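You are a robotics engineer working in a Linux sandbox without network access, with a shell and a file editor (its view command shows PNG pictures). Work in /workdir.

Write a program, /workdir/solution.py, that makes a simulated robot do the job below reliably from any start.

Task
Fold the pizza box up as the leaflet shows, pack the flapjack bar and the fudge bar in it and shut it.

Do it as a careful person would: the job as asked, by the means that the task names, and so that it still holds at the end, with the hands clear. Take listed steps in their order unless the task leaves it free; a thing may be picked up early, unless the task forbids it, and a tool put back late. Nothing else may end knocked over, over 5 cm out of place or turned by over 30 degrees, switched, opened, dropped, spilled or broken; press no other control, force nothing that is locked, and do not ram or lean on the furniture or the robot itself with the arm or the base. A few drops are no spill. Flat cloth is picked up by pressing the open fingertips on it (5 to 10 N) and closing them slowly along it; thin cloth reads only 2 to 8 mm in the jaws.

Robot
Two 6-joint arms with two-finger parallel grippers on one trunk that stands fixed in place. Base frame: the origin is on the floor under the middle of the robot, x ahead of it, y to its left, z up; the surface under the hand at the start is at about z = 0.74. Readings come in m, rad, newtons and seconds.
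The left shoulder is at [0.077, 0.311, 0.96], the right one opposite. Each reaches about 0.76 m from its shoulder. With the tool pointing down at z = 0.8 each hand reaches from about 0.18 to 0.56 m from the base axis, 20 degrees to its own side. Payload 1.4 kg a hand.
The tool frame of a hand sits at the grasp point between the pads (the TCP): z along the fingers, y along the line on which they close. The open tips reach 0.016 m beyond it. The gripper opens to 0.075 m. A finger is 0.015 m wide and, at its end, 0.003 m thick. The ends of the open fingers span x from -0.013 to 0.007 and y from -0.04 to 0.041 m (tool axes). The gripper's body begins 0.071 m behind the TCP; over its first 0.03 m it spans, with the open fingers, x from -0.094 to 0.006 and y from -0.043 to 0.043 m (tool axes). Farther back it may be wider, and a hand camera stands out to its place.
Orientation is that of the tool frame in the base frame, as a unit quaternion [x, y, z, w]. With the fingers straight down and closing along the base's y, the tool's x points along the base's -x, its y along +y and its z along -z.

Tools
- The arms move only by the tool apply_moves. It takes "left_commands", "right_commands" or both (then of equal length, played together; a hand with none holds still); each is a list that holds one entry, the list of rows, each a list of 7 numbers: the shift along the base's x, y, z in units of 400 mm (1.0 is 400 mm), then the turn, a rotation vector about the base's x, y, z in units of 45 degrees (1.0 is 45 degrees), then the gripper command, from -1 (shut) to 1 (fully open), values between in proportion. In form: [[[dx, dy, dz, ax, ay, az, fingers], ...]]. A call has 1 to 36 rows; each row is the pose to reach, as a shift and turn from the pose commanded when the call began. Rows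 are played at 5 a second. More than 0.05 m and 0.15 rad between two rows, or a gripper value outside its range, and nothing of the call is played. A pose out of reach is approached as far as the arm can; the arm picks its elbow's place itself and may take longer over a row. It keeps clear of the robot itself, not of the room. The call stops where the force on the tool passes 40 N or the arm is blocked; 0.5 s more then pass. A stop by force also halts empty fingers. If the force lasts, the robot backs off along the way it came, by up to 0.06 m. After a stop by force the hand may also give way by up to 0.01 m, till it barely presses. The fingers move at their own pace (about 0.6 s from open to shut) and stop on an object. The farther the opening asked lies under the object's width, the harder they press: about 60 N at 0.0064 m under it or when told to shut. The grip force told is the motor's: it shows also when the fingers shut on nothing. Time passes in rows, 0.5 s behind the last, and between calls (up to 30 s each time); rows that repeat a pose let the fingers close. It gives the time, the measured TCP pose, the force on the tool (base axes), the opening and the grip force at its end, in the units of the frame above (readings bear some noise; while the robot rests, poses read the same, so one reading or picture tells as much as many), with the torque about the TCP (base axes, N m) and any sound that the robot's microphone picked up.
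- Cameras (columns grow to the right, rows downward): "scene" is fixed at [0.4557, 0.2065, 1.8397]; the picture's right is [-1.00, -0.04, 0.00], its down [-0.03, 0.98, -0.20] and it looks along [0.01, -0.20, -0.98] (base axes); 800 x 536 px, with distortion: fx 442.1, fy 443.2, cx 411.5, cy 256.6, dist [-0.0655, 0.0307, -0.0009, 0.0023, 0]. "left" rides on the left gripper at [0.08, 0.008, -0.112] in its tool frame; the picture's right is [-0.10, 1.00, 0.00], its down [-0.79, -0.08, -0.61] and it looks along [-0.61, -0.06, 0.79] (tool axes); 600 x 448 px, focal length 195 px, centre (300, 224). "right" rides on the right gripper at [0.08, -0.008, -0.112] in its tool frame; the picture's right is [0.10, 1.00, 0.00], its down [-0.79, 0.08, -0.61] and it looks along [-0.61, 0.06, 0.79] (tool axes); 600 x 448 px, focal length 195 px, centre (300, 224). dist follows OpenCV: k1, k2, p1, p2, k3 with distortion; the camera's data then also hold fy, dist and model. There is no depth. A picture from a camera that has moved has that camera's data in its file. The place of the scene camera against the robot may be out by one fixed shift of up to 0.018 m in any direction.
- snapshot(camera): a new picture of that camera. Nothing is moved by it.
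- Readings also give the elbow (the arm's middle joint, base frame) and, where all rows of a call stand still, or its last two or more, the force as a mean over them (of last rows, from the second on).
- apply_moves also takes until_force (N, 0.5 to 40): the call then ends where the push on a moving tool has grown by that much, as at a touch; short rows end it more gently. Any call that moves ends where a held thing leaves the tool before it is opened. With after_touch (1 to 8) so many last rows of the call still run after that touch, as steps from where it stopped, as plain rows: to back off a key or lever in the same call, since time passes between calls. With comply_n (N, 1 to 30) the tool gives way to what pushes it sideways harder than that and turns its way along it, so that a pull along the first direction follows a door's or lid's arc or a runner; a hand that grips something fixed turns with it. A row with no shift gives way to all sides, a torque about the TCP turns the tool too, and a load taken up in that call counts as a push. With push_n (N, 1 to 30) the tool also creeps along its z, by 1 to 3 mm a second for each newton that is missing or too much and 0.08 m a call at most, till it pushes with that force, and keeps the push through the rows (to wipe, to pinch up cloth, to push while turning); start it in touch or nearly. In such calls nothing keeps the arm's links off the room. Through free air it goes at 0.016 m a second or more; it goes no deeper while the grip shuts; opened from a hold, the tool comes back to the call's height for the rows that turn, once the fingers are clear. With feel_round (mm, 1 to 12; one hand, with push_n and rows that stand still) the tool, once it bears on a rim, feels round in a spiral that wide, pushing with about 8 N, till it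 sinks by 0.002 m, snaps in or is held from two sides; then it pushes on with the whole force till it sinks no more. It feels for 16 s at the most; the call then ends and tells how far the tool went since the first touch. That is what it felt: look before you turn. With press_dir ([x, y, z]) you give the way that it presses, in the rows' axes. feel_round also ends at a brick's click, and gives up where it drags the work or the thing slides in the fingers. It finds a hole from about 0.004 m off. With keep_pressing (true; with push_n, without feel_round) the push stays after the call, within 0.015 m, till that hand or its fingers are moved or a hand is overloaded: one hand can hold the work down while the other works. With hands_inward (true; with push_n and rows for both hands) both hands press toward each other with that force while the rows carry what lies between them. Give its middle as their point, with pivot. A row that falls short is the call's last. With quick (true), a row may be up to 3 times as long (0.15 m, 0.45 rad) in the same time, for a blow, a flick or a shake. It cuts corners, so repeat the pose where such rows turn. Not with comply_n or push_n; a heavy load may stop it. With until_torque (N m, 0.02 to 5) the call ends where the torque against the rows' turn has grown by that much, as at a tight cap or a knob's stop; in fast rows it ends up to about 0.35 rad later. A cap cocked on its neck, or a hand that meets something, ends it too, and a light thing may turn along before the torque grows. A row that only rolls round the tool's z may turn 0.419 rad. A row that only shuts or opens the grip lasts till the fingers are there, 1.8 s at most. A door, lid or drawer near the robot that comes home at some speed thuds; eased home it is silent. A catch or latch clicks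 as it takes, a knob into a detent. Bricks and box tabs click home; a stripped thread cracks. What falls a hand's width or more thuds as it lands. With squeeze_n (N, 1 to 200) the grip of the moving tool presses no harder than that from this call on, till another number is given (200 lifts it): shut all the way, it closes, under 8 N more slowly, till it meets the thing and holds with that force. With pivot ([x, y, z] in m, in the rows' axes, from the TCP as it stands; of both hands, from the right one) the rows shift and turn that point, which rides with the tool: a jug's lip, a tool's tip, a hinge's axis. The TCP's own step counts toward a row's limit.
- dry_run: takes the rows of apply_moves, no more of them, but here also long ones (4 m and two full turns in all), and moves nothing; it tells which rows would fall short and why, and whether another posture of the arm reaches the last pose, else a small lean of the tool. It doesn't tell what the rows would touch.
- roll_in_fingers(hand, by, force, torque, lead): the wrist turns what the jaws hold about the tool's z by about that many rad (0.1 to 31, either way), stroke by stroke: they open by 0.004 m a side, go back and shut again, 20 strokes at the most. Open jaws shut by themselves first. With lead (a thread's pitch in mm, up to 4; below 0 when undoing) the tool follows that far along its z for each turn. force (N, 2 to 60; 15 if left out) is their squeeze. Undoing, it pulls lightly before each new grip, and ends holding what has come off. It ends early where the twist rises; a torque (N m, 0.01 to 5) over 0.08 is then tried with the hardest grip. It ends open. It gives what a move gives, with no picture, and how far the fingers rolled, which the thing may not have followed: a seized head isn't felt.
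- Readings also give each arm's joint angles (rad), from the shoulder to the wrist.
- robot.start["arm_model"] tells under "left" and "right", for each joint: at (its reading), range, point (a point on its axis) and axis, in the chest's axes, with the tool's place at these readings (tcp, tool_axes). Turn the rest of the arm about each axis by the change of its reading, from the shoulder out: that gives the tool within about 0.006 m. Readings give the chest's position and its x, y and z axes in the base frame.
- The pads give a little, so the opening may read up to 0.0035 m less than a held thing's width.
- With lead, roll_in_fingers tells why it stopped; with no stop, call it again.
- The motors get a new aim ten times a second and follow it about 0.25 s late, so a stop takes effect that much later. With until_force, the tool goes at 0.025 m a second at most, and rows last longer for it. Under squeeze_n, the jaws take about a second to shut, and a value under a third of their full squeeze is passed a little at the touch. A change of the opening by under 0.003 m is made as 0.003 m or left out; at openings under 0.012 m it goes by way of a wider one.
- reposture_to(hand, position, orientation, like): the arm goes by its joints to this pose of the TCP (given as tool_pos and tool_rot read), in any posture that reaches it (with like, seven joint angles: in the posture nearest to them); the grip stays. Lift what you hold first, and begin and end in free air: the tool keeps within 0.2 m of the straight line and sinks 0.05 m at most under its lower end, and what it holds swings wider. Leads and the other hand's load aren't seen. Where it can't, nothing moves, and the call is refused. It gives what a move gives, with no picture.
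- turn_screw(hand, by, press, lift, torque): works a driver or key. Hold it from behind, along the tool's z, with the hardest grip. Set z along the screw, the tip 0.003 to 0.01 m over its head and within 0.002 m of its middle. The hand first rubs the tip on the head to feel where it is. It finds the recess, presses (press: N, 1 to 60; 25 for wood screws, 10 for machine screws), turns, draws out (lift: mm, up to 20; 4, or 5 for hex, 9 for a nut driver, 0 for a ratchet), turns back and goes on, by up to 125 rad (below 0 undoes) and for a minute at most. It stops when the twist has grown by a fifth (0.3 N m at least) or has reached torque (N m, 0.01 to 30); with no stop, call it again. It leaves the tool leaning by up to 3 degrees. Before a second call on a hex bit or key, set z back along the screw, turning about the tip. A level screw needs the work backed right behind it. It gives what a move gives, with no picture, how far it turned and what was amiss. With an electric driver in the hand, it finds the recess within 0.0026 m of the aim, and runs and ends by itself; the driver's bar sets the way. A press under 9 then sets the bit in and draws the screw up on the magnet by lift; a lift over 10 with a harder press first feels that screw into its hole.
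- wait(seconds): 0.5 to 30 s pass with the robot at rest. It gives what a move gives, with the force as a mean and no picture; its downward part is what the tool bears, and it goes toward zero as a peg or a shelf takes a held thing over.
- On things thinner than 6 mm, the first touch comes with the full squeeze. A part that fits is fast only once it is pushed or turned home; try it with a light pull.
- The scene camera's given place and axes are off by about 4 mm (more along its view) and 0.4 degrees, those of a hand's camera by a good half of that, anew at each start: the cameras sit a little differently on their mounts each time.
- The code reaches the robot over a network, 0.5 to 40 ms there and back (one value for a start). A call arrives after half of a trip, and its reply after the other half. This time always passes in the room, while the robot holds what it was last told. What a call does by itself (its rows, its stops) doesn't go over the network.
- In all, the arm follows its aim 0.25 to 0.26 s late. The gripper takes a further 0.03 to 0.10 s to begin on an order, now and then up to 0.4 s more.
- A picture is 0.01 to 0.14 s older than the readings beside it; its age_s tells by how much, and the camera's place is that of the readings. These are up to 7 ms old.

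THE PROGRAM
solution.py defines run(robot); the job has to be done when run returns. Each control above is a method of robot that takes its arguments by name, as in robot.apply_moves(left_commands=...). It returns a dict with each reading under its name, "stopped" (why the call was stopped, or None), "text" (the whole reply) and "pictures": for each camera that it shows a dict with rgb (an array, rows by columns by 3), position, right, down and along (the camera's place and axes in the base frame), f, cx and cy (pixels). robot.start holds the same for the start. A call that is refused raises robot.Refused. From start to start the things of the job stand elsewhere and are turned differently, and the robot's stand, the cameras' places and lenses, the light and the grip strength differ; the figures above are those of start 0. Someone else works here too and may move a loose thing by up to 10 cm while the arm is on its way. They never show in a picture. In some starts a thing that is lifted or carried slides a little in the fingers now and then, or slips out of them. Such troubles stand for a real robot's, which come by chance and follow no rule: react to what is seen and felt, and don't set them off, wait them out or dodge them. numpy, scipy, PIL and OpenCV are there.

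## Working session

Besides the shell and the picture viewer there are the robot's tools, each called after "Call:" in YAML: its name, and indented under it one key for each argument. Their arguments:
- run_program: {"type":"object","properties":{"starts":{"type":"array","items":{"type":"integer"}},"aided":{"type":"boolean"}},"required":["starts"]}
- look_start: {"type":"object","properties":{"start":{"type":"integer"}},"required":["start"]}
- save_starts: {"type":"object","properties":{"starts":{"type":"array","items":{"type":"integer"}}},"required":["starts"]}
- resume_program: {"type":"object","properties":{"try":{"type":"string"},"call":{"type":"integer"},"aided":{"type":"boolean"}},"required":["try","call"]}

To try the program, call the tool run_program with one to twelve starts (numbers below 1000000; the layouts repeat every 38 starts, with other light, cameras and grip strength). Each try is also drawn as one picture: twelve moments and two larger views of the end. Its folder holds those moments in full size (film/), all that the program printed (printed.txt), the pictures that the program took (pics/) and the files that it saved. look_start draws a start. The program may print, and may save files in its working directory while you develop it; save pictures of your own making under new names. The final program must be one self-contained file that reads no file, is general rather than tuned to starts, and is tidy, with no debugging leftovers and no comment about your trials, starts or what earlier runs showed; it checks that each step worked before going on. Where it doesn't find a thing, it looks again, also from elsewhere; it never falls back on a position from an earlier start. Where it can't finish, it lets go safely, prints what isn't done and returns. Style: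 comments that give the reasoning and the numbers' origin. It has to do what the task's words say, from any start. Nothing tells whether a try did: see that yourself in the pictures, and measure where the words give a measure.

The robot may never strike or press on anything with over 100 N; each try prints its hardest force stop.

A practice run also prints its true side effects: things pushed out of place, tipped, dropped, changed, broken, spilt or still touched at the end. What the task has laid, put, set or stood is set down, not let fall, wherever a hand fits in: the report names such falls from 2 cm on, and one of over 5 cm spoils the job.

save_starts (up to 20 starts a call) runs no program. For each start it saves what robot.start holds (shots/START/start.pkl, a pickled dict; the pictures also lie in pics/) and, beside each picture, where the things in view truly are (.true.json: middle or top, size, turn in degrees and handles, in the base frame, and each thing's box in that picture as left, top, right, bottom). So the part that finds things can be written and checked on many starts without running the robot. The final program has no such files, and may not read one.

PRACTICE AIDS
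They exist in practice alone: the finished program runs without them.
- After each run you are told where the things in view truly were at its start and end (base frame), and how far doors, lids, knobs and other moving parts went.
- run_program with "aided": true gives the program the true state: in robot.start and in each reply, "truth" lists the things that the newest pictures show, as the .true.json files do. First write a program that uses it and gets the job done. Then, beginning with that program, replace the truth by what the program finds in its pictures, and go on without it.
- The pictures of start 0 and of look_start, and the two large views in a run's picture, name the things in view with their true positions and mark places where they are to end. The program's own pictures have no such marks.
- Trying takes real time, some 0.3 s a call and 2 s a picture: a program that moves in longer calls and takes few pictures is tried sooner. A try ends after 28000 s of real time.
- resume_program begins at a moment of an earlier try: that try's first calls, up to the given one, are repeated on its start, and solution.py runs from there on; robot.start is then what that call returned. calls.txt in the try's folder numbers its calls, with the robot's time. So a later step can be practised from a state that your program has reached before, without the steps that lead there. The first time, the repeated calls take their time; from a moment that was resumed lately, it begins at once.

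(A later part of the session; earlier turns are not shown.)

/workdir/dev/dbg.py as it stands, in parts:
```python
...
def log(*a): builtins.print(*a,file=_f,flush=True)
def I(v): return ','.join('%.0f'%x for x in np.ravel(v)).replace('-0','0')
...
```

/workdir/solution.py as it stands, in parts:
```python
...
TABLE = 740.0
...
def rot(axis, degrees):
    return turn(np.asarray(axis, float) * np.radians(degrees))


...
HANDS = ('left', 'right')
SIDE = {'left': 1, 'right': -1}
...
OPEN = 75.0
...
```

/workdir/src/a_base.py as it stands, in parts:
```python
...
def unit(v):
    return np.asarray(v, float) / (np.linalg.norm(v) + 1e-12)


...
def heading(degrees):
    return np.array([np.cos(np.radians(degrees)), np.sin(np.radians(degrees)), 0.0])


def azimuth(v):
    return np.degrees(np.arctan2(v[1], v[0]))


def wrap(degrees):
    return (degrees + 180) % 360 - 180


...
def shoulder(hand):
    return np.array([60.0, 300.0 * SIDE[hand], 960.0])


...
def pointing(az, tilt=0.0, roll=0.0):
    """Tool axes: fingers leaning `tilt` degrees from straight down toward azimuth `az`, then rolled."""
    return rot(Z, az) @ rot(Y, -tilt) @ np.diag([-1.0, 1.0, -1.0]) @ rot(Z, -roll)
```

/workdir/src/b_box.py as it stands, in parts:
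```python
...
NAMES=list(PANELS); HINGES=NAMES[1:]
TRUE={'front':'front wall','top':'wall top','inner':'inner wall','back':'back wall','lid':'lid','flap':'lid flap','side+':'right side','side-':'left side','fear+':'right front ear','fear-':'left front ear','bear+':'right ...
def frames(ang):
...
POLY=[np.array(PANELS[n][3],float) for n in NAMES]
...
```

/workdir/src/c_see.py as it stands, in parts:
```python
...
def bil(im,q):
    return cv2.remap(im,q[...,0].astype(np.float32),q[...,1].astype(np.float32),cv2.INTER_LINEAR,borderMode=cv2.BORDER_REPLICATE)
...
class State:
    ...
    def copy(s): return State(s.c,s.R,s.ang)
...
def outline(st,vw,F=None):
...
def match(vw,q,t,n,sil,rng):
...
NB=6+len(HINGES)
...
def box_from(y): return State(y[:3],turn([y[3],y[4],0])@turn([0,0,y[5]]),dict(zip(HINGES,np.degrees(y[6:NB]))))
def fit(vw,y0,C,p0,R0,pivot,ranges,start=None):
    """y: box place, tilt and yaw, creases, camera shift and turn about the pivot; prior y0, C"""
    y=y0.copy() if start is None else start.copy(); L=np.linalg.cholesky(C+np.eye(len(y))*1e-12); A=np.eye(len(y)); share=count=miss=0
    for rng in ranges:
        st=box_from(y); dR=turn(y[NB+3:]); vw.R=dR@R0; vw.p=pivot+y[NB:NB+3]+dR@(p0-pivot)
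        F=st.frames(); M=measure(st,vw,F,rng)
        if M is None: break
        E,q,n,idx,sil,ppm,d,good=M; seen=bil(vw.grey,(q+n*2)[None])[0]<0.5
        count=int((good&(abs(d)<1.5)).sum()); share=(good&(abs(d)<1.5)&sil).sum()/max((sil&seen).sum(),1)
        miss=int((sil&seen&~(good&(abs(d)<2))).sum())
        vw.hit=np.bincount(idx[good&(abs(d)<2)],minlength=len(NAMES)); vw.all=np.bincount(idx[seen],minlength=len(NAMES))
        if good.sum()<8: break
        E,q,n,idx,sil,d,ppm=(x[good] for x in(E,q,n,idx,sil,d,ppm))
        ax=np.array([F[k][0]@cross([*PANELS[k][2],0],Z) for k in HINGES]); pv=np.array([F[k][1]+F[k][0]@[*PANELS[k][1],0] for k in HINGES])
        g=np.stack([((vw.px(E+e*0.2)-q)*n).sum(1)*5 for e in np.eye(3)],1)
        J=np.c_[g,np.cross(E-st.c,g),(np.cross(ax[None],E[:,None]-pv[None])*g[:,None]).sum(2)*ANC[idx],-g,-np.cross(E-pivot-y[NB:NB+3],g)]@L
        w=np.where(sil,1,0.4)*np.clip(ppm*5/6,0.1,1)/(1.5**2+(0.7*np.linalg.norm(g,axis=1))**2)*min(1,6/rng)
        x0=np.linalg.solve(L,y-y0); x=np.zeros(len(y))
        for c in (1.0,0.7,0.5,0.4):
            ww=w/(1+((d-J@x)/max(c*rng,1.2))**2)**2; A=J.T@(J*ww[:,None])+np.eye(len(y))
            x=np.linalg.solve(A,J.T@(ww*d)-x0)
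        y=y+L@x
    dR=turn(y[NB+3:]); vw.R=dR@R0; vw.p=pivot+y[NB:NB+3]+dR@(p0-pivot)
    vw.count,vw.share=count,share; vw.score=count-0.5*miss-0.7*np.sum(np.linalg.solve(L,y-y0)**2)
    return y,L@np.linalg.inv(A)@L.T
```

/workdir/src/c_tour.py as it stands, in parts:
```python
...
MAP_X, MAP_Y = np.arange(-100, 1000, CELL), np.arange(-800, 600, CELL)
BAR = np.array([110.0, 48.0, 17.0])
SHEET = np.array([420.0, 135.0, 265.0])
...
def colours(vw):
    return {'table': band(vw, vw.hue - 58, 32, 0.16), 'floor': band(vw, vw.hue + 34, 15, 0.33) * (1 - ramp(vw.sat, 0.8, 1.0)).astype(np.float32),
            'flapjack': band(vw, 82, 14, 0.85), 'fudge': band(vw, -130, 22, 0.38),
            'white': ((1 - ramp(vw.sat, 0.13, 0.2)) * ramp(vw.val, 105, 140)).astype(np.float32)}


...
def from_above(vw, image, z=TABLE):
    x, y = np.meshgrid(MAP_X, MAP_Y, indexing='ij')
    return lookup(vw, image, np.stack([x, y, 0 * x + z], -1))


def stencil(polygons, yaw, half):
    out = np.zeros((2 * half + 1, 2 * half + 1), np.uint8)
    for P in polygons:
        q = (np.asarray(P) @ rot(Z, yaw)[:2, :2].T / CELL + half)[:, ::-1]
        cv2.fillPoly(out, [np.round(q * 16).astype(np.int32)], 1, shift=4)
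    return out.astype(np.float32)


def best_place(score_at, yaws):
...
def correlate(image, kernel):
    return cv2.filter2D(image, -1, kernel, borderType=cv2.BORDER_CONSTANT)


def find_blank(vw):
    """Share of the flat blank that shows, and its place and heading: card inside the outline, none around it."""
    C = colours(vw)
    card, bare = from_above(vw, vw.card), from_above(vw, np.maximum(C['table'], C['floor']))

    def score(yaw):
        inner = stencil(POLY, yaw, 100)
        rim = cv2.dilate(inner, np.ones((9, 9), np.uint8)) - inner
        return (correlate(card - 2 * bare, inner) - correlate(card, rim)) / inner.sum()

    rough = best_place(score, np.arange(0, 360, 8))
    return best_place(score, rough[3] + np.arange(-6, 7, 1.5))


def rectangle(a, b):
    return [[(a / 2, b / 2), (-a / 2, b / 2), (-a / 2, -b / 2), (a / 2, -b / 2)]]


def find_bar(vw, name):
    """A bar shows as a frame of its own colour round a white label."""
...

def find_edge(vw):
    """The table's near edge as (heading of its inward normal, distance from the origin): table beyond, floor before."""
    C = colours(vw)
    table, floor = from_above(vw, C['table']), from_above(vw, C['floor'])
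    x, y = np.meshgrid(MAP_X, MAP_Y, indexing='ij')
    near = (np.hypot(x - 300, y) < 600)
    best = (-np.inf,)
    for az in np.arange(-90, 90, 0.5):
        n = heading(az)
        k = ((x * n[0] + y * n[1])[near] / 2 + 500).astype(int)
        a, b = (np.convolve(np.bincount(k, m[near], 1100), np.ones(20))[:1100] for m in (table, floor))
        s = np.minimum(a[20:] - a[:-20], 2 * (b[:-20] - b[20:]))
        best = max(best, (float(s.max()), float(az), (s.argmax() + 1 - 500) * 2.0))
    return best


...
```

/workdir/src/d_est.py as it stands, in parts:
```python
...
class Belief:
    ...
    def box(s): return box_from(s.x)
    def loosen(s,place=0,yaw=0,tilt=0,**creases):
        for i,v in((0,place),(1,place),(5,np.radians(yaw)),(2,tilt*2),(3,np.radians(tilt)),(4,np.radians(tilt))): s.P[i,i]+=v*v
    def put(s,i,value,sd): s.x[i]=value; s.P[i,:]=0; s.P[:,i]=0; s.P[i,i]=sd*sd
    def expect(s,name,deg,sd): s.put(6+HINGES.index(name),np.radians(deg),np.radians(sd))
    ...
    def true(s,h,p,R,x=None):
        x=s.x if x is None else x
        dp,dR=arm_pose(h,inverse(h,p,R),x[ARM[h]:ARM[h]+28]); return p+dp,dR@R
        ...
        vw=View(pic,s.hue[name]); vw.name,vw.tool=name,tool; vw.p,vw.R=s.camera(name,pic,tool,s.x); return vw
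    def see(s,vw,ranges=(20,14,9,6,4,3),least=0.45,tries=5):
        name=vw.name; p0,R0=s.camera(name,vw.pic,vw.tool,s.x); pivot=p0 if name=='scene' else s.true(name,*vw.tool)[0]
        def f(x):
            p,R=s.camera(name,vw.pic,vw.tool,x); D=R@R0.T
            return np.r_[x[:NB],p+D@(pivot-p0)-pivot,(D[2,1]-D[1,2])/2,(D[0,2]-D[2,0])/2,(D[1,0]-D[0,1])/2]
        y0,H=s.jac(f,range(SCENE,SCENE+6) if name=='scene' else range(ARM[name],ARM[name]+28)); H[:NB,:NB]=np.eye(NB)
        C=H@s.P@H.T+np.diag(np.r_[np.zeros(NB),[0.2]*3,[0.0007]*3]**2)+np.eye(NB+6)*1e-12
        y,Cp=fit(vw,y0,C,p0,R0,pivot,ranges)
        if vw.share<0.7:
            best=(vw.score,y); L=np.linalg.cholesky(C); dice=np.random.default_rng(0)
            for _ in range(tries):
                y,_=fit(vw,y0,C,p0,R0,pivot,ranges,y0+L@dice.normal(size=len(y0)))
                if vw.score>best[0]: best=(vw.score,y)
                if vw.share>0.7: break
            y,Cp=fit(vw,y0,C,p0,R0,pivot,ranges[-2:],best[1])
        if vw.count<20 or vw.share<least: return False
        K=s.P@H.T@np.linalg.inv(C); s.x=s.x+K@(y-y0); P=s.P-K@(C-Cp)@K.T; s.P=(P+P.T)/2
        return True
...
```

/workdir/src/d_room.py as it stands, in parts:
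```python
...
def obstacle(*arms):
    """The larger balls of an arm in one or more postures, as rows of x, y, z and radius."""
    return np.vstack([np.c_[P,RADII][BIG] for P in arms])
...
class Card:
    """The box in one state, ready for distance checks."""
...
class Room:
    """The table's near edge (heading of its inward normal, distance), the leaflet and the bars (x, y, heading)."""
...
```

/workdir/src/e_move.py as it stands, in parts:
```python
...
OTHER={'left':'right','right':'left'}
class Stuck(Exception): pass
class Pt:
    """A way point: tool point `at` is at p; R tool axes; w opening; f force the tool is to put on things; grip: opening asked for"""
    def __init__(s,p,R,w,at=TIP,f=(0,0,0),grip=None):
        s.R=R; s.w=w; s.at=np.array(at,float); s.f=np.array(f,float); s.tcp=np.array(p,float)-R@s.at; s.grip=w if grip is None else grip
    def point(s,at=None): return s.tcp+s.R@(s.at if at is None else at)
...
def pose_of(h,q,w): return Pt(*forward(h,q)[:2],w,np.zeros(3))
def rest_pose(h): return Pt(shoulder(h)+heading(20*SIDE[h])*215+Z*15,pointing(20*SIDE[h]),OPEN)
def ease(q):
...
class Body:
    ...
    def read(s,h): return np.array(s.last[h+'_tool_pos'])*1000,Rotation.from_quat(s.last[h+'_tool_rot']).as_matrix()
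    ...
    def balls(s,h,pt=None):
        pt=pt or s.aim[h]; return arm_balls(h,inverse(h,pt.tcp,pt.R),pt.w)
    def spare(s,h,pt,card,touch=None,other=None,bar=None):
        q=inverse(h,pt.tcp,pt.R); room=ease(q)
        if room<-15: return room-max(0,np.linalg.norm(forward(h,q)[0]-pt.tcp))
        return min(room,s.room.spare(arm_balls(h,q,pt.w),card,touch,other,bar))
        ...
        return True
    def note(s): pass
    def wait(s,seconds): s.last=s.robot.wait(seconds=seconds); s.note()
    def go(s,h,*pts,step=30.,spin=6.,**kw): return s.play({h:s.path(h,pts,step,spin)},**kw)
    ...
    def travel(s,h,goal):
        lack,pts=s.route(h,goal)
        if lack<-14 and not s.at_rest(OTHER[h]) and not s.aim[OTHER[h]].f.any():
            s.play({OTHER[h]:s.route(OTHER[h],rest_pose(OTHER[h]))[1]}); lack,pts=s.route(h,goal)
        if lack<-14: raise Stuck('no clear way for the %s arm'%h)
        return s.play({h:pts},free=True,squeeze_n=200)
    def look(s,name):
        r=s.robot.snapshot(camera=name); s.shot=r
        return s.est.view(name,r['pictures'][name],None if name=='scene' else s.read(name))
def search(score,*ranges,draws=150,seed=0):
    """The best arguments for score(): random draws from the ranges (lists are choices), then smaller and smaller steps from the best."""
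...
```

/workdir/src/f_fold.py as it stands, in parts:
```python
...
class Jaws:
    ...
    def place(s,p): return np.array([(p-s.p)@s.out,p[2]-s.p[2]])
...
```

```bash
cd /workdir && python3 - <<'E'
def edit(f):
    global s,path
    if path: open(path,'w').write(s)
    path=f and 'src/'+f
    if f: s=open(path).read()
path=None
def sub(a,z,new):
    global s
    i=s.index(a); j=s.index(z,i) if z else len(s); s=s[:i]+new+s[j:]
def rp(a,c):
    global s
    assert a in s,a; s=s.replace(a,c)

edit('b_box.py'); i=s.index('TRUE={'); j=s.index('\n',i); TRUE=s[i:j+1]; s=s[:i]+s[j+1:]
edit('c_see.py')
s+='''def scan(vw,y,i,mean,sd):
    """The angle of crease i that fits the picture best, the rest being as in y, and how far off other angles lie that fit about as well."""
    angles=np.arange(max(mean-2.8*sd,-1.0),min(mean+2.8*sd,2.4),0.045); scores=-1.25*((angles-mean)/sd)**2; y=y.copy()
    for k,y[i] in enumerate(angles):
        E,q,t,n,idx,sil,ppm=outline(box_from(y),vw)
        if len(q)<3: continue
        d,good=match(vw,q,t,n,sil,3); hit=good&(abs(d)<2); shows=hit|(bil(vw.grey,(q+n*2)[None])[0]<0.5)
        scores[k]+=(np.where(sil,np.where(hit,1,-1),np.where(hit,0.7,-0.4))*np.clip(ppm*5/6,0.1,1))[shows].sum()
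    best=angles[scores.argmax()]; w=np.exp((scores-scores.max())/2.5)
    return best,np.sqrt(w@(angles-best)**2/w.sum())
'''
rp("        vw.hit=np.bincount(idx[good&(abs(d)<2)],minlength=len(NAMES)); vw.all=np.bincount(idx[seen],minlength=len(NAMES))\n","")
rp("vw.count,vw.share=count,share;","vw.count,vw.share,vw.miss=count,share,miss;")

edit('c_tour.py')
sub('def find_blank','def rectangle','''def find_box(vw, st, yaws):
    """Share of the box that shows, and its place and heading: card inside the outline that it has from this camera, none around it."""
    C = colours(vw)
    card, bare = from_above(vw, vw.card), from_above(vw, np.maximum(C['table'], C['floor']))

    def score(yaw):
        F = State(st.c, rot(Z, yaw), st.ang).frames()
        corners = [F[n][1] + P @ F[n][0][:, :2].T - vw.p for n, P in zip(NAMES, POLY)]
        inner = stencil([(vw.p + P * (TABLE - vw.p[2]) / P[:, 2:] - st.c)[:, :2] for P in corners], 0, 110)
        rim = cv2.dilate(inner, np.ones((9, 9), np.uint8)) - inner
        return (correlate(card - 2 * bare, inner) - correlate(card, rim)) / inner.sum()

    rough = best_place(score, yaws)
    return best_place(score, rough[3] + np.arange(-6, 7, 1.5))


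''')
sub('def find_edge','    x, y = np.meshgrid(MAP_X, MAP_Y, indexing=\'ij\')\n    near','''def find_edge(views):
    """The table's near edge as (heading of its inward normal, distance from the origin): table beyond, floor before."""
    table, floor = (np.max([from_above(vw, colours(vw)[k]) for vw in views], axis=0) for k in ('table', 'floor'))
''')

edit('d_est.py')
rp("HUE={}\n","")
sub("    def loosen(","    def put(",'''    def loosen(s,place=0,yaw=0,creases=0):
        """Allow for a slide of the box and for a change in the creases that have been folded."""
        i=np.r_[0,1,5,6:NB]; s.P[i,i]+=np.r_[place,place,np.radians(yaw),np.radians(creases)*(abs(s.x[6:NB])>0.05)]**2
    def locate(s,place,sd):
        for i,value,spread in((0,place[0],sd),(1,place[1],sd),(5,np.radians(place[2]),sd/150)): s.put(i,value,spread)
    def doubt(s,name): i=6+HINGES.index(name); return np.degrees(np.sqrt(s.P[i,i]))
''')
sub("    def see(","        name=vw.name",'''    def see(s,vw,ranges=(20,14,9,6,4,3),tries=5):
        """Take in a picture. True: it fits. False: it shows that the box is not as believed. None: too little of the box shows."""
''')
sub("        y,Cp=fit(vw,y0,C,p0,R0,pivot,ranges)",None,'''        unsure=[i for i in range(6,NB) if C[i,i]>np.radians(3.5)**2]; spread={}
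        def refine(y):
            y,Cp=fit(vw,y0,C,p0,R0,pivot,ranges[-2:],y)
            for i in unsure: y[i],spread[i]=scan(vw,y,i,y0[i],np.sqrt(C[i,i]))
            return fit(vw,y0,C,p0,R0,pivot,ranges[-3:],y) if unsure else (y,Cp)
        y,Cp=refine(fit(vw,y0,C,p0,R0,pivot,ranges[:-2])[0])
        if vw.share<0.72:
            first=best=(vw.score,y); L=np.linalg.cholesky(C); dice=np.random.default_rng(0)
            for _ in range(tries):
                start=y0+L@dice.normal(size=len(y0)); start[6:NB]=first[1][6:NB]; y,_=fit(vw,y0,C,p0,R0,pivot,ranges,start)
                if vw.score>best[0]: best=(vw.score,y)
                if vw.share>0.75: break
            y,Cp=fit(vw,y0,C,p0,R0,pivot,ranges[-2:],best[1]) if best is first else refine(best[1])
        if vw.count<20 or vw.share<0.55: return False if vw.miss>25 else None
        K=s.P@H.T@np.linalg.inv(C); s.x=s.x+K@(y-y0); P=s.P-K@(C-Cp)@K.T; s.P=(P+P.T)/2
        for i in unsure:
            if spread[i]>np.radians(3.5): s.put(i,s.x[i],spread[i])
        return True
''')

edit('e_move.py')
rp("class Stuck(Exception): pass",'class Stuck(Exception):\n    """A step can\'t go on as planned."""\nclass Cramped(Stuck):\n    """The hands have no room for a step with the box where it is."""')
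rp("    def note(s): pass","    def note(s): s.clicks+=s.last['text'].count('click')")
rp("s.shot=r\n","tell(r)\n")
edit(None)
open('src/e_watch.py','w').write('''# ---------------------------------------------------------------- keeping track of the box
CAMERA,GAZE=np.array([80.,0,-112]),unit([-0.2,0,0.98])
def place_of(st): return np.array([*st.c[:2],azimuth(st.R[:,0])])
def placed(st,place): return State([*place[:2],TABLE],rot(Z,place[2]),st.ang)
def way(a,b):
    """The change of place and heading from a to b."""
    return np.array([b[0]-a[0],b[1]-a[1],wrap(b[2]-a[2])])
def leaning(h,p,tilt,side,roll):
    """Tool axes at p: fingers tilted away from the shoulder, tilted sideways, and rolled."""
    az=azimuth(p-shoulder(h)); return rot(heading(az),side)@pointing(az,tilt,roll)
def observe(b,camera,steady=True):
    """Take a picture and bring the belief up to date. With `steady`, a box that has moved ends the step, whose plan no longer holds."""
    before=place_of(b.est.box()); vw=b.vw=b.look(camera); seen=b.est.see(vw)
    if seen is False:
        log('   mismatch %.2f'%vw.share); b.est.loosen(place=15,yaw=5,creases=5); seen=b.est.see(vw,(30,20,12,8,5,4,3),tries=10)
    record(b,vw,seen); st=b.est.box()
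    if seen is False: raise Stuck('the box is not as expected')
    if steady and np.linalg.norm(way(before,place_of(st))*[1,1,3])>25: raise Stuck('the box has moved')
    return st
def go_to_view(b,h,target,rolls=(-100,100),eyes=()):
    """Bring the hand's camera to where the target shows above the fingers, away from the places in `eyes`."""
    card=Card(b.est.box()); other=obstacle(b.balls(OTHER[h]))
    def pose(dx,dy,z,*lean):
        p=np.array([target[0]+dx,target[1]+dy,TABLE+z]); return Pt(p,leaning(h,p,*lean),OPEN)
    def score(*x):
        pt=pose(*x); eye=pt.point(CAMERA); sight=(target-eye)@pt.R; off=np.degrees(np.arccos(np.clip(unit(sight)@GAZE,-1,1)))
        novel=min([np.linalg.norm(eye-e) for e in eyes]+[150])
        return min(b.spare(h,pt,card,None,other),22)-0.25*max(off-8,0)-0.04*abs(np.linalg.norm(sight)-220)-0.05*np.hypot(*x[3:5])+0.08*novel
    b.travel(h,pose(*search(score,(-170,170),(-170,170),(80,190),(-15,45),(-25,25),rolls)[1]))
def review(b,h,ranges):
    """Look at what a fold has done; `ranges` gives the angles that each crease in question may now have. Look from elsewhere while one is unclear."""
    b.est.loosen(place=5,yaw=1.5,creases=1.5); eyes=[]
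    for name,(low,high) in ranges.items(): b.est.expect(name,(low+high)/2,(high-low)/4.5+1)
    st=observe(b,h,steady=False)
    for _ in range(3):
        unsure=[n for n in ranges if b.est.doubt(n)>4]
        if not unsure: break
        R,t=st.frames()[unsure[0]]; eyes.append(b.vw.p)
        go_to_view(b,h,t+R[:,:2]@POLY[NAMES.index(unsure[0])].mean(0),eyes=eyes); st=observe(b,h,steady=False)
    return st
def scene_views(b):
    """Pictures of the scene camera, with the arms swung further aside each time, as they may hide what is looked for."""
    for swing in(20,65,-10):
        for h in HANDS:
            pt=rest_pose(h,swing)
            if np.linalg.norm(b.aim[h].tcp-pt.tcp)>5: b.go(h,pt,free=True)
        yield b.look('scene')
def calibrate(b,hands=HANDS):
    """Two pictures of the box with the wrist rolled either way tell a hand's errors from its camera's."""
    views=[]
    for h in hands:
        for rolls in((-75,-30),(30,75)):
            st=b.est.box(); go_to_view(b,h,st.c+st.R[:,0]*(50 if h=='left' else -60),rolls); b.est.see(vw:=b.look(h),(30,20,12,8,5,4,3),tries=10); record(b,vw,None); views.append(vw)
        b.travel(h,rest_pose(h))
    return views
def survey(b):
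    """Find the blank, the bars, the leaflet and the table's edge."""
    finders={'blank':(0.6,lambda vw:find_box(vw,b.est.box(),np.arange(0,360,8))),'leaflet':(0.9,find_leaflet),**{n:(0.5,lambda vw,n=n:find_bar(vw,n)) for n in BARS}}
    found={n:(-np.inf,) for n in finders}; views=[]; b.est.locate((400,0,0),30)
    for vw in scene_views(b):
        views.append(vw)
        for n,(enough,find) in finders.items():
            if found[n][0]<enough: found[n]=max(found[n],find(vw))
        if all(found[n][0]>=finders[n][0] for n in finders): break
    log('survey',len(views),*('%s %.2f %s'%(n[:4],v[0],I(v[1:])) for n,v in found.items()))
    if found['blank'][0]<0.15: raise Stuck('the blank was not found')
    views+=[b.look(h) for h in HANDS]; b.est.locate(found['blank'][1:],8)
    b.room=Room(find_edge(views)[1:],found['leaflet'][1:],{n:found[n][1:] for n in BARS if found[n][0]>0.25})
    b.est.see(views[-3]); record(b,views[-3],None); views=views[:-2]+calibrate(b); b.room.edge=find_edge(views)[1:]; log('edge',I(b.room.edge))
def refind(b):
    """With the arms out of the way, find the box wherever it has got to, then see it from near."""
    for n in HINGES:
        if abs(b.est.box().ang[n])>3: b.est.expect(n,b.est.box().ang[n],max(b.est.doubt(n),4))
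    st=b.est.box(); best=(-np.inf,)
    for vw in scene_views(b):
        best=max(best,find_box(vw,st,place_of(st)[2]+np.arange(-48,49,8)))
        if best[0]>0.5: break
    log('refind %.2f'%best[0],I(best[1:]))
    if best[0]>0.1: b.est.locate(best[1:],8)
    calibrate(b,['right'])
''')
s=open('src/e_move.py').read()
s=s.replace("def rest_pose(h): return Pt(shoulder(h)+heading(20*SIDE[h])*215+Z*15,pointing(20*SIDE[h]),OPEN)","def rest_pose(h,swing=20): return Pt(shoulder(h)+heading(swing*SIDE[h])*215+Z*15,pointing(swing*SIDE[h]),OPEN)")
open('src/e_move.py','w').write(s)
s=open('src/c_tour.py').read().replace("BAR = np.array","BARS = ('flapjack', 'fudge')\nBAR = np.array"); open('src/c_tour.py','w').write(s)
open('dev/true.py','w').write(TRUE)
E
cat dev/map0.log | wc -l
```

```text
17
```

```bash
cd /workdir; ls -la src dev | head -120; wc -l src/*.py; tail -3 dev/map0.log dev/map1.log; ls dev/*.pkl
```

```text
dev:
total 396
drwxr-xr-x 3 agent agent   4096 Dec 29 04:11 .
drwxr-xr-x 9 agent agent   4096 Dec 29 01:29 ..
-rw-r--r-- 1 agent agent 181567 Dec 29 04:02 bound.pkl
-rw-r--r-- 1 agent agent    142 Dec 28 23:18 brief.sh
-rw-r--r-- 1 agent agent    645 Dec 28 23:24 chain.py
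-rw-r--r-- 1 agent agent    374 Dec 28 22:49 ck.py
-rw-r--r-- 1 agent agent   5694 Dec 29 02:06 dbg.py
-rw-r--r-- 1 agent agent   1681 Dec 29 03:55 e.py
-rw-r--r-- 1 agent agent   9907 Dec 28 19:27 fit.py
-rw-r--r-- 1 agent agent   1118 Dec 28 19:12 geo.py
-rw-r--r-- 1 agent agent   9682 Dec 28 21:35 layouts.pkl
-rw-r--r-- 1 agent agent    358 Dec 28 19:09 leaf.py
-rw-r--r-- 1 agent agent   5292 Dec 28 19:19 lib.py
-rw-r--r-- 1 agent agent   1597 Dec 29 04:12 map0.log
-rw-r--r-- 1 agent agent   7287 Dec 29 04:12 map0.pkl
-rw-r--r-- 1 agent agent   1599 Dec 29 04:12 map1.log
-rw-r--r-- 1 agent agent   7235 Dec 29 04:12 map1.pkl
-rw-r--r-- 1 agent agent   1753 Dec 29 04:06 maps.py
-rw-r--r-- 1 agent agent    129 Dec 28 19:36 mk.sh
-rw-r--r-- 1 agent agent   3682 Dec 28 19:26 model.py
-rw-r--r-- 1 agent agent   1049 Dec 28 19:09 mont.py
-rw-r--r-- 1 agent agent    775 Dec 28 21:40 off.py
-rw-r--r-- 1 agent agent    279 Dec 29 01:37 show.sh
drwxr-xr-x 2 agent agent   4096 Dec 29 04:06 src_old
-rw-r--r-- 1 agent agent    940 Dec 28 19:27 t1.py
-rw-r--r-- 1 agent agent    572 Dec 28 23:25 t10.py
-rw-r--r-- 1 agent agent    621 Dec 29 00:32 t11.py
-rw-r--r-- 1 agent agent   1203 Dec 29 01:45 t12.py
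-rw-r--r-- 1 agent agent   2301 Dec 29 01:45 t13.py
-rw-r--r-- 1 agent agent   1461 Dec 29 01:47 t14.py
-rw-r--r-- 1 agent agent    329 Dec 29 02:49 t15.py
-rw-r--r-- 1 agent agent    237 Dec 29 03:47 t16.py
-rw-r--r-- 1 agent agent    478 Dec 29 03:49 t17.py
-rw-r--r-- 1 agent agent   1883 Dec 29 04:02 t18.py
-rw-r--r-- 1 agent agent   2222 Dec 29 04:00 t19.py
-rw-r--r-- 1 agent agent   3040 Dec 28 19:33 t2.py
-rw-r--r-- 1 agent agent   1502 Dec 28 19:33 t3.py
-rw-r--r-- 1 agent agent    987 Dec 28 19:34 t4.py
-rw-r--r-- 1 agent agent   1002 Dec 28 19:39 t5.py
-rw-r--r-- 1 agent agent    994 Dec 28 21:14 t6.py
-rw-r--r-- 1 agent agent    761 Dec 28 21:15 t7.py
-rw-r--r-- 1 agent agent   1327 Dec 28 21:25 t8.py
-rw-r--r-- 1 agent agent   1419 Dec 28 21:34 t9.py
-rw-r--r-- 1 agent agent    642 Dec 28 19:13 tile.py
-rw-r--r-- 1 agent agent   2704 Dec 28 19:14 tmpl.py
-rw-r--r-- 1 agent agent    792 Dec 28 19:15 top.py
-rw-r--r-- 1 agent agent    305 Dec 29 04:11 true.py

src:
total 112
drwxr-xr-x 2 agent agent  4096 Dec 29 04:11 .
drwxr-xr-x 9 agent agent  4096 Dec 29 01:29 ..
-rw-r--r-- 1 agent agent  3985 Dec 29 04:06 a_base.py
-rw-r--r-- 1 agent agent  3035 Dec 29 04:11 b_box.py
-rw-r--r-- 1 agent agent  8972 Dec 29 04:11 c_see.py
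-rw-r--r-- 1 agent agent  5817 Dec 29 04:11 c_tour.py
-rw-r--r-- 1 agent agent  4712 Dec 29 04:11 d_est.py
-rw-r--r-- 1 agent agent  4154 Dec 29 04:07 d_room.py
-rw-r--r-- 1 agent agent  9266 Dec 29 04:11 e_move.py
-rw-r--r-- 1 agent agent  5038 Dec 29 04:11 e_watch.py
-rw-r--r-- 1 agent agent 21197 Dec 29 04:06 f_fold.py
-rw-r--r-- 1 agent agent  2292 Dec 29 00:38 g_place.py
-rw-r--r-- 1 agent agent  6830 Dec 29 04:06 h_lid.py
-rw-r--r-- 1 agent agent  2605 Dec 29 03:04 i_bars.py
  122 src/a_base.py
   61 src/b_box.py
  136 src/c_see.py
  132 src/c_tour.py
   77 src/d_est.py
   67 src/d_room.py
  130 src/e_move.py
   80 src/e_watch.py
  266 src/f_fold.py
   34 src/g_place.py
   77 src/h_lid.py
   31 src/i_bars.py
 1213 total
dev/bound.pkl
dev/layouts.pkl
dev/map0.pkl
dev/map1.pkltail: option used in invalid context -- 3
```

```bash
cd /workdir; cat src/a_*.py src/b_*.py
```

```text
import re

import numpy as np
import cv2
from scipy.spatial.distance import cdist
from scipy.spatial.transform import Rotation

X, Y, Z = np.eye(3)
TABLE = 740.0


def turn(vec):
    """Rotation matrix of a rotation vector in radians."""
    return cv2.Rodrigues(np.array(vec, float))[0]


def rot(axis, degrees):
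    return turn(np.asarray(axis, float) * np.radians(degrees))


def rotvec(R):
    return Rotation.from_matrix(R).as_rotvec()


def unit(v):
    return np.asarray(v, float) / (np.linalg.norm(v) + 1e-12)


def cross(a, b):
    return np.array([a[1] * b[2] - a[2] * b[1], a[2] * b[0] - a[0] * b[2], a[0] * b[1] - a[1] * b[0]])


def heading(degrees):
    return np.array([np.cos(np.radians(degrees)), np.sin(np.radians(degrees)), 0.0])


def azimuth(v):
    return np.degrees(np.arctan2(v[1], v[0]))


def wrap(degrees):
    return (degrees + 180) % 360 - 180


def ramp(x, a, b):
    t = np.clip((x - a) / (b - a), 0, 1)
    return t * t * (3 - 2 * t)


# ---------------------------------------------------------------- the arms
# Link lengths and joint ranges are those of robot.start["arm_model"].
HANDS = ('left', 'right')
SIDE = {'left': 1, 'right': -1}
UPPER, FORE, FORE_BEND, WRIST = 264.0, 252.3, 0.2401, 73.7
TOOL = np.array([44.0, 0.0, 166.6])
Q_LOW = np.array([-2.58, -1.536, 0.40, -1.536, 0.035, -2.059])
Q_HIGH = np.array([2.58, 2.059, 3.054, 1.536, 3.107, 2.059])
TIP = np.array([4.0, 0.0, 16.0])
OPEN = 75.0


def shoulder(hand):
    return np.array([60.0, 300.0 * SIDE[hand], 960.0])


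def forward(hand, q):
    """TCP, tool axes, and a point on and the axis of each joint."""
    s = -SIDE[hand]
    out = np.array([np.cos(s * q[0]), np.sin(s * q[0]), 0.0])
    side = np.array([-out[1], out[0], 0.0])

    def link(a):
        return np.sin(a) * out + np.cos(a) * Z

    p0 = shoulder(hand)
    p1 = p0 + 20 * out
    p2 = p1 + UPPER * link(q[1])
    p3 = p2 + FORE * link(q[1] + q[2] - FORE_BEND)
    a = q[1] + q[2] + q[3]
    p4 = p3 + WRIST * link(a)
    x0 = link(a + np.pi / 2)
    b, c = s * (q[4] - np.pi / 2), s * q[5]
    z = np.cos(b) * link(a) - np.sin(b) * side
    y0 = np.cos(b) * side + np.sin(b) * link(a)
    R = np.array([np.cos(c) * x0 + np.sin(c) * y0, np.cos(c) * y0 - np.sin(c) * x0, z]).T
    return p4 + R @ TOOL, R, np.array([p0, p1, p2, p3, p4, p4]), np.array([s * Z, side, side, side, s * x0, s * z])


def inverse(hand, p, R):
    """Joint angles for a TCP pose, elbow up; out of reach, the elbow comes out straight."""
    s = -SIDE[hand]
    w = p - R @ TOOL - shoulder(hand)
    az = np.arctan2(w[1], w[0])
    out = np.array([np.cos(az), np.sin(az), 0.0])
    z = R[:, 2]
    b = np.arcsin(np.clip(z[1] * out[0] - z[0] * out[1], -1, 1))
    a = np.arctan2(z @ out, z[2]) % (2 * np.pi)
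    r, h = np.hypot(w[0], w[1]) - 20 - WRIST * np.sin(a), w[2] - WRIST * np.cos(a)
    e = np.arccos(np.clip((r * r + h * h - UPPER ** 2 - FORE ** 2) / (2 * UPPER * FORE), -1, 1))
    q1 = np.arctan2(r, h) - np.arctan2(FORE * np.sin(e), UPPER + FORE * np.cos(e))
    x0 = np.cos(a) * out - np.sin(a) * Z
    c = np.arctan2(R[:, 0] @ cross(z, x0), R[:, 0] @ x0)
    return np.array([s * az, q1, e + FORE_BEND, a - q1 - e - FORE_BEND, np.pi / 2 - s * b, s * c])


def joint_margin(q):
    return float(np.minimum(q - Q_LOW, Q_HIGH - q).min())


def weight_torque(points, axes, R):
    """Torque (N m) of the links' weight on joints 2 to 5, from rough link masses."""
    torque = np.zeros(6)
    for kg, at, n in ((1.3, (points[1] + points[2]) / 2, 2), (1.0, (points[2] + points[3]) / 2, 3),
                      (0.45, points[4], 4), (0.9, points[4] + 70 * R[:, 2], 5)):
        d = at - points[:n]
        torque[:n] -= 9.81e-3 * kg * (axes[:n, 0] * d[:, 1] - axes[:n, 1] * d[:, 0])
    return torque[1:5]


def pointing(az, tilt=0.0, roll=0.0):
    """Tool axes: fingers leaning `tilt` degrees from straight down toward azimuth `az`, then rolled."""
    return rot(Z, az) @ rot(Y, -tilt) @ np.diag([-1.0, 1.0, -1.0]) @ rot(Z, -roll)
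THICK=2.6
def mirror(poly): return [(u,-v) for u,v in poly][::-1]
def sym(half): return half+mirror(half)
_side=[(88.2,86.6),(88.2,139.6),(-88.2,139.6),(-88.2,86.6)]
_ear=[(88.2,89.5),(148.2,89.5),(148.2,127),(129.5,137),(88.2,137)]
_bear=[(-u,v) for u,v in _ear][::-1]
_wing=[(-150,82),(-153,93),(-163,105),(-180,119),(-199,127.3),(-294,127.3),(-309,82)]
# name: parent, point on hinge, direction away from parent, outline
PANELS={
 'base':(None,(0,0),(1,0),sym([(91.6,86.6),(-91.6,86.6)])),
 'front':('base',(91.6,0),(1,0),sym([(144.6,87),(91.6,87)])),
 'top':('front',(144.6,0),(1,0),sym([(151.5,83.5),(144.6,83.5)])),
 'inner':('top',(151.5,0),(1,0),sym([(203.8,81),(151.5,83.5)])),
 'back':('base',(-91.6,0),(-1,0),sym([(-91.6,87),(-144.6,87)])),
 'lid':('back',(-144.6,0),(-1,0),sym([(-144.6,82),(-317.6,82)])),
 'flap':('lid',(-317.6,0),(-1,0),sym([(-317.6,77),(-362.5,64.5)])),
}
for _n,_f,_s in(('+',list,1),('-',mirror,-1)):
    PANELS['side'+_n]=('base',(0,86.6*_s),(0,_s),_f(_side))
    PANELS['fear'+_n]=('side'+_n,(88.2,0),(1,0),_f(_ear))
    PANELS['bear'+_n]=('side'+_n,(-88.2,0),(-1,0),_f(_bear))
    PANELS['wing'+_n]=('lid',(0,82*_s),(0,_s),_f(_wing))
NAMES=list(PANELS); HINGES=NAMES[1:]
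def frames(ang):
    "pose of each panel in box frame (mm); flat coordinates have z=0 in the card's middle"
    F={'base':(np.eye(3),np.array([0,0,THICK/2]))}
    for n in HINGES:
        par,p,d,_=PANELS[n]; a=np.radians(ang.get(n,0)); c,s=np.cos(a),np.sin(a)
        d=np.array([*d,0.]); z=np.array([0,0,1.]); p=np.array([*p,0.])
        R=np.eye(3)+(c-1)*(np.outer(d,d)+np.outer(z,z))+s*(np.outer(z,d)-np.outer(d,z))
        Rp,tp=F[par]; F[n]=(Rp@R,tp+Rp@(p-R@p))
    return F
def _samples(step=5.):
    out=[]
    for i,n in enumerate(NAMES):
        P=np.array(PANELS[n][3],float)
        for a,b in zip(P,np.roll(P,-1,0)):
            L=np.linalg.norm(b-a); t=(b-a)/L; k=max(1,int(L/step))
            for s in (np.arange(k)+0.5)/k: out.append([i,*(a+(b-a)*s),t[0],t[1]])
    return np.array(out)
SAMP=_samples()
POLY=[np.array(PANELS[n][3],float) for n in NAMES]
def cam_of(pic):
    return np.array(pic['position'],float),_ortho(np.c_[pic['right'],pic['down'],pic['along']])
def _ortho(R):
    U,_,V=np.linalg.svd(R); return U@V
def pix(pic,d):
    z=np.maximum(d[...,2],1e-6); x=d[...,0]/z; y=d[...,1]/z
    if 'dist' in pic:
        k1,k2,p1,p2,k3=pic['dist']; r2=np.minimum(x*x+y*y,2); k=1+k1*r2+k2*r2*r2+k3*r2**3
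        x,y=x*k+2*p1*x*y+p2*(r2+2*x*x),y*k+p1*(r2+2*y*y)+2*p2*x*y
    return np.stack([pic['f']*x+pic['cx']-0.5,pic.get('fy',pic['f'])*y+pic['cy']-0.5],-1)
def hits(F,o,D):
    "ray parameter at which rays o+t*D meet each panel (inf: miss)"
    out=np.full((len(NAMES),len(D)),np.inf)
    for i,n in enumerate(NAMES):
        R,t=F[n]; ol=(o-t)@R; Dl=D@R; s=-ol[2]/np.where(abs(Dl[:,2])<1e-9,1e-9,Dl[:,2])
        q=ol[:2]+s[:,None]*Dl[:,:2]; P=POLY[i]; E=np.roll(P,-1,0)-P
        ins=((q[:,None,1]-P[:,1])*E[:,0]-(q[:,None,0]-P[:,0])*E[:,1]>=0).all(1)&(s>0)
        out[i,ins]=s[ins]
    return out
```

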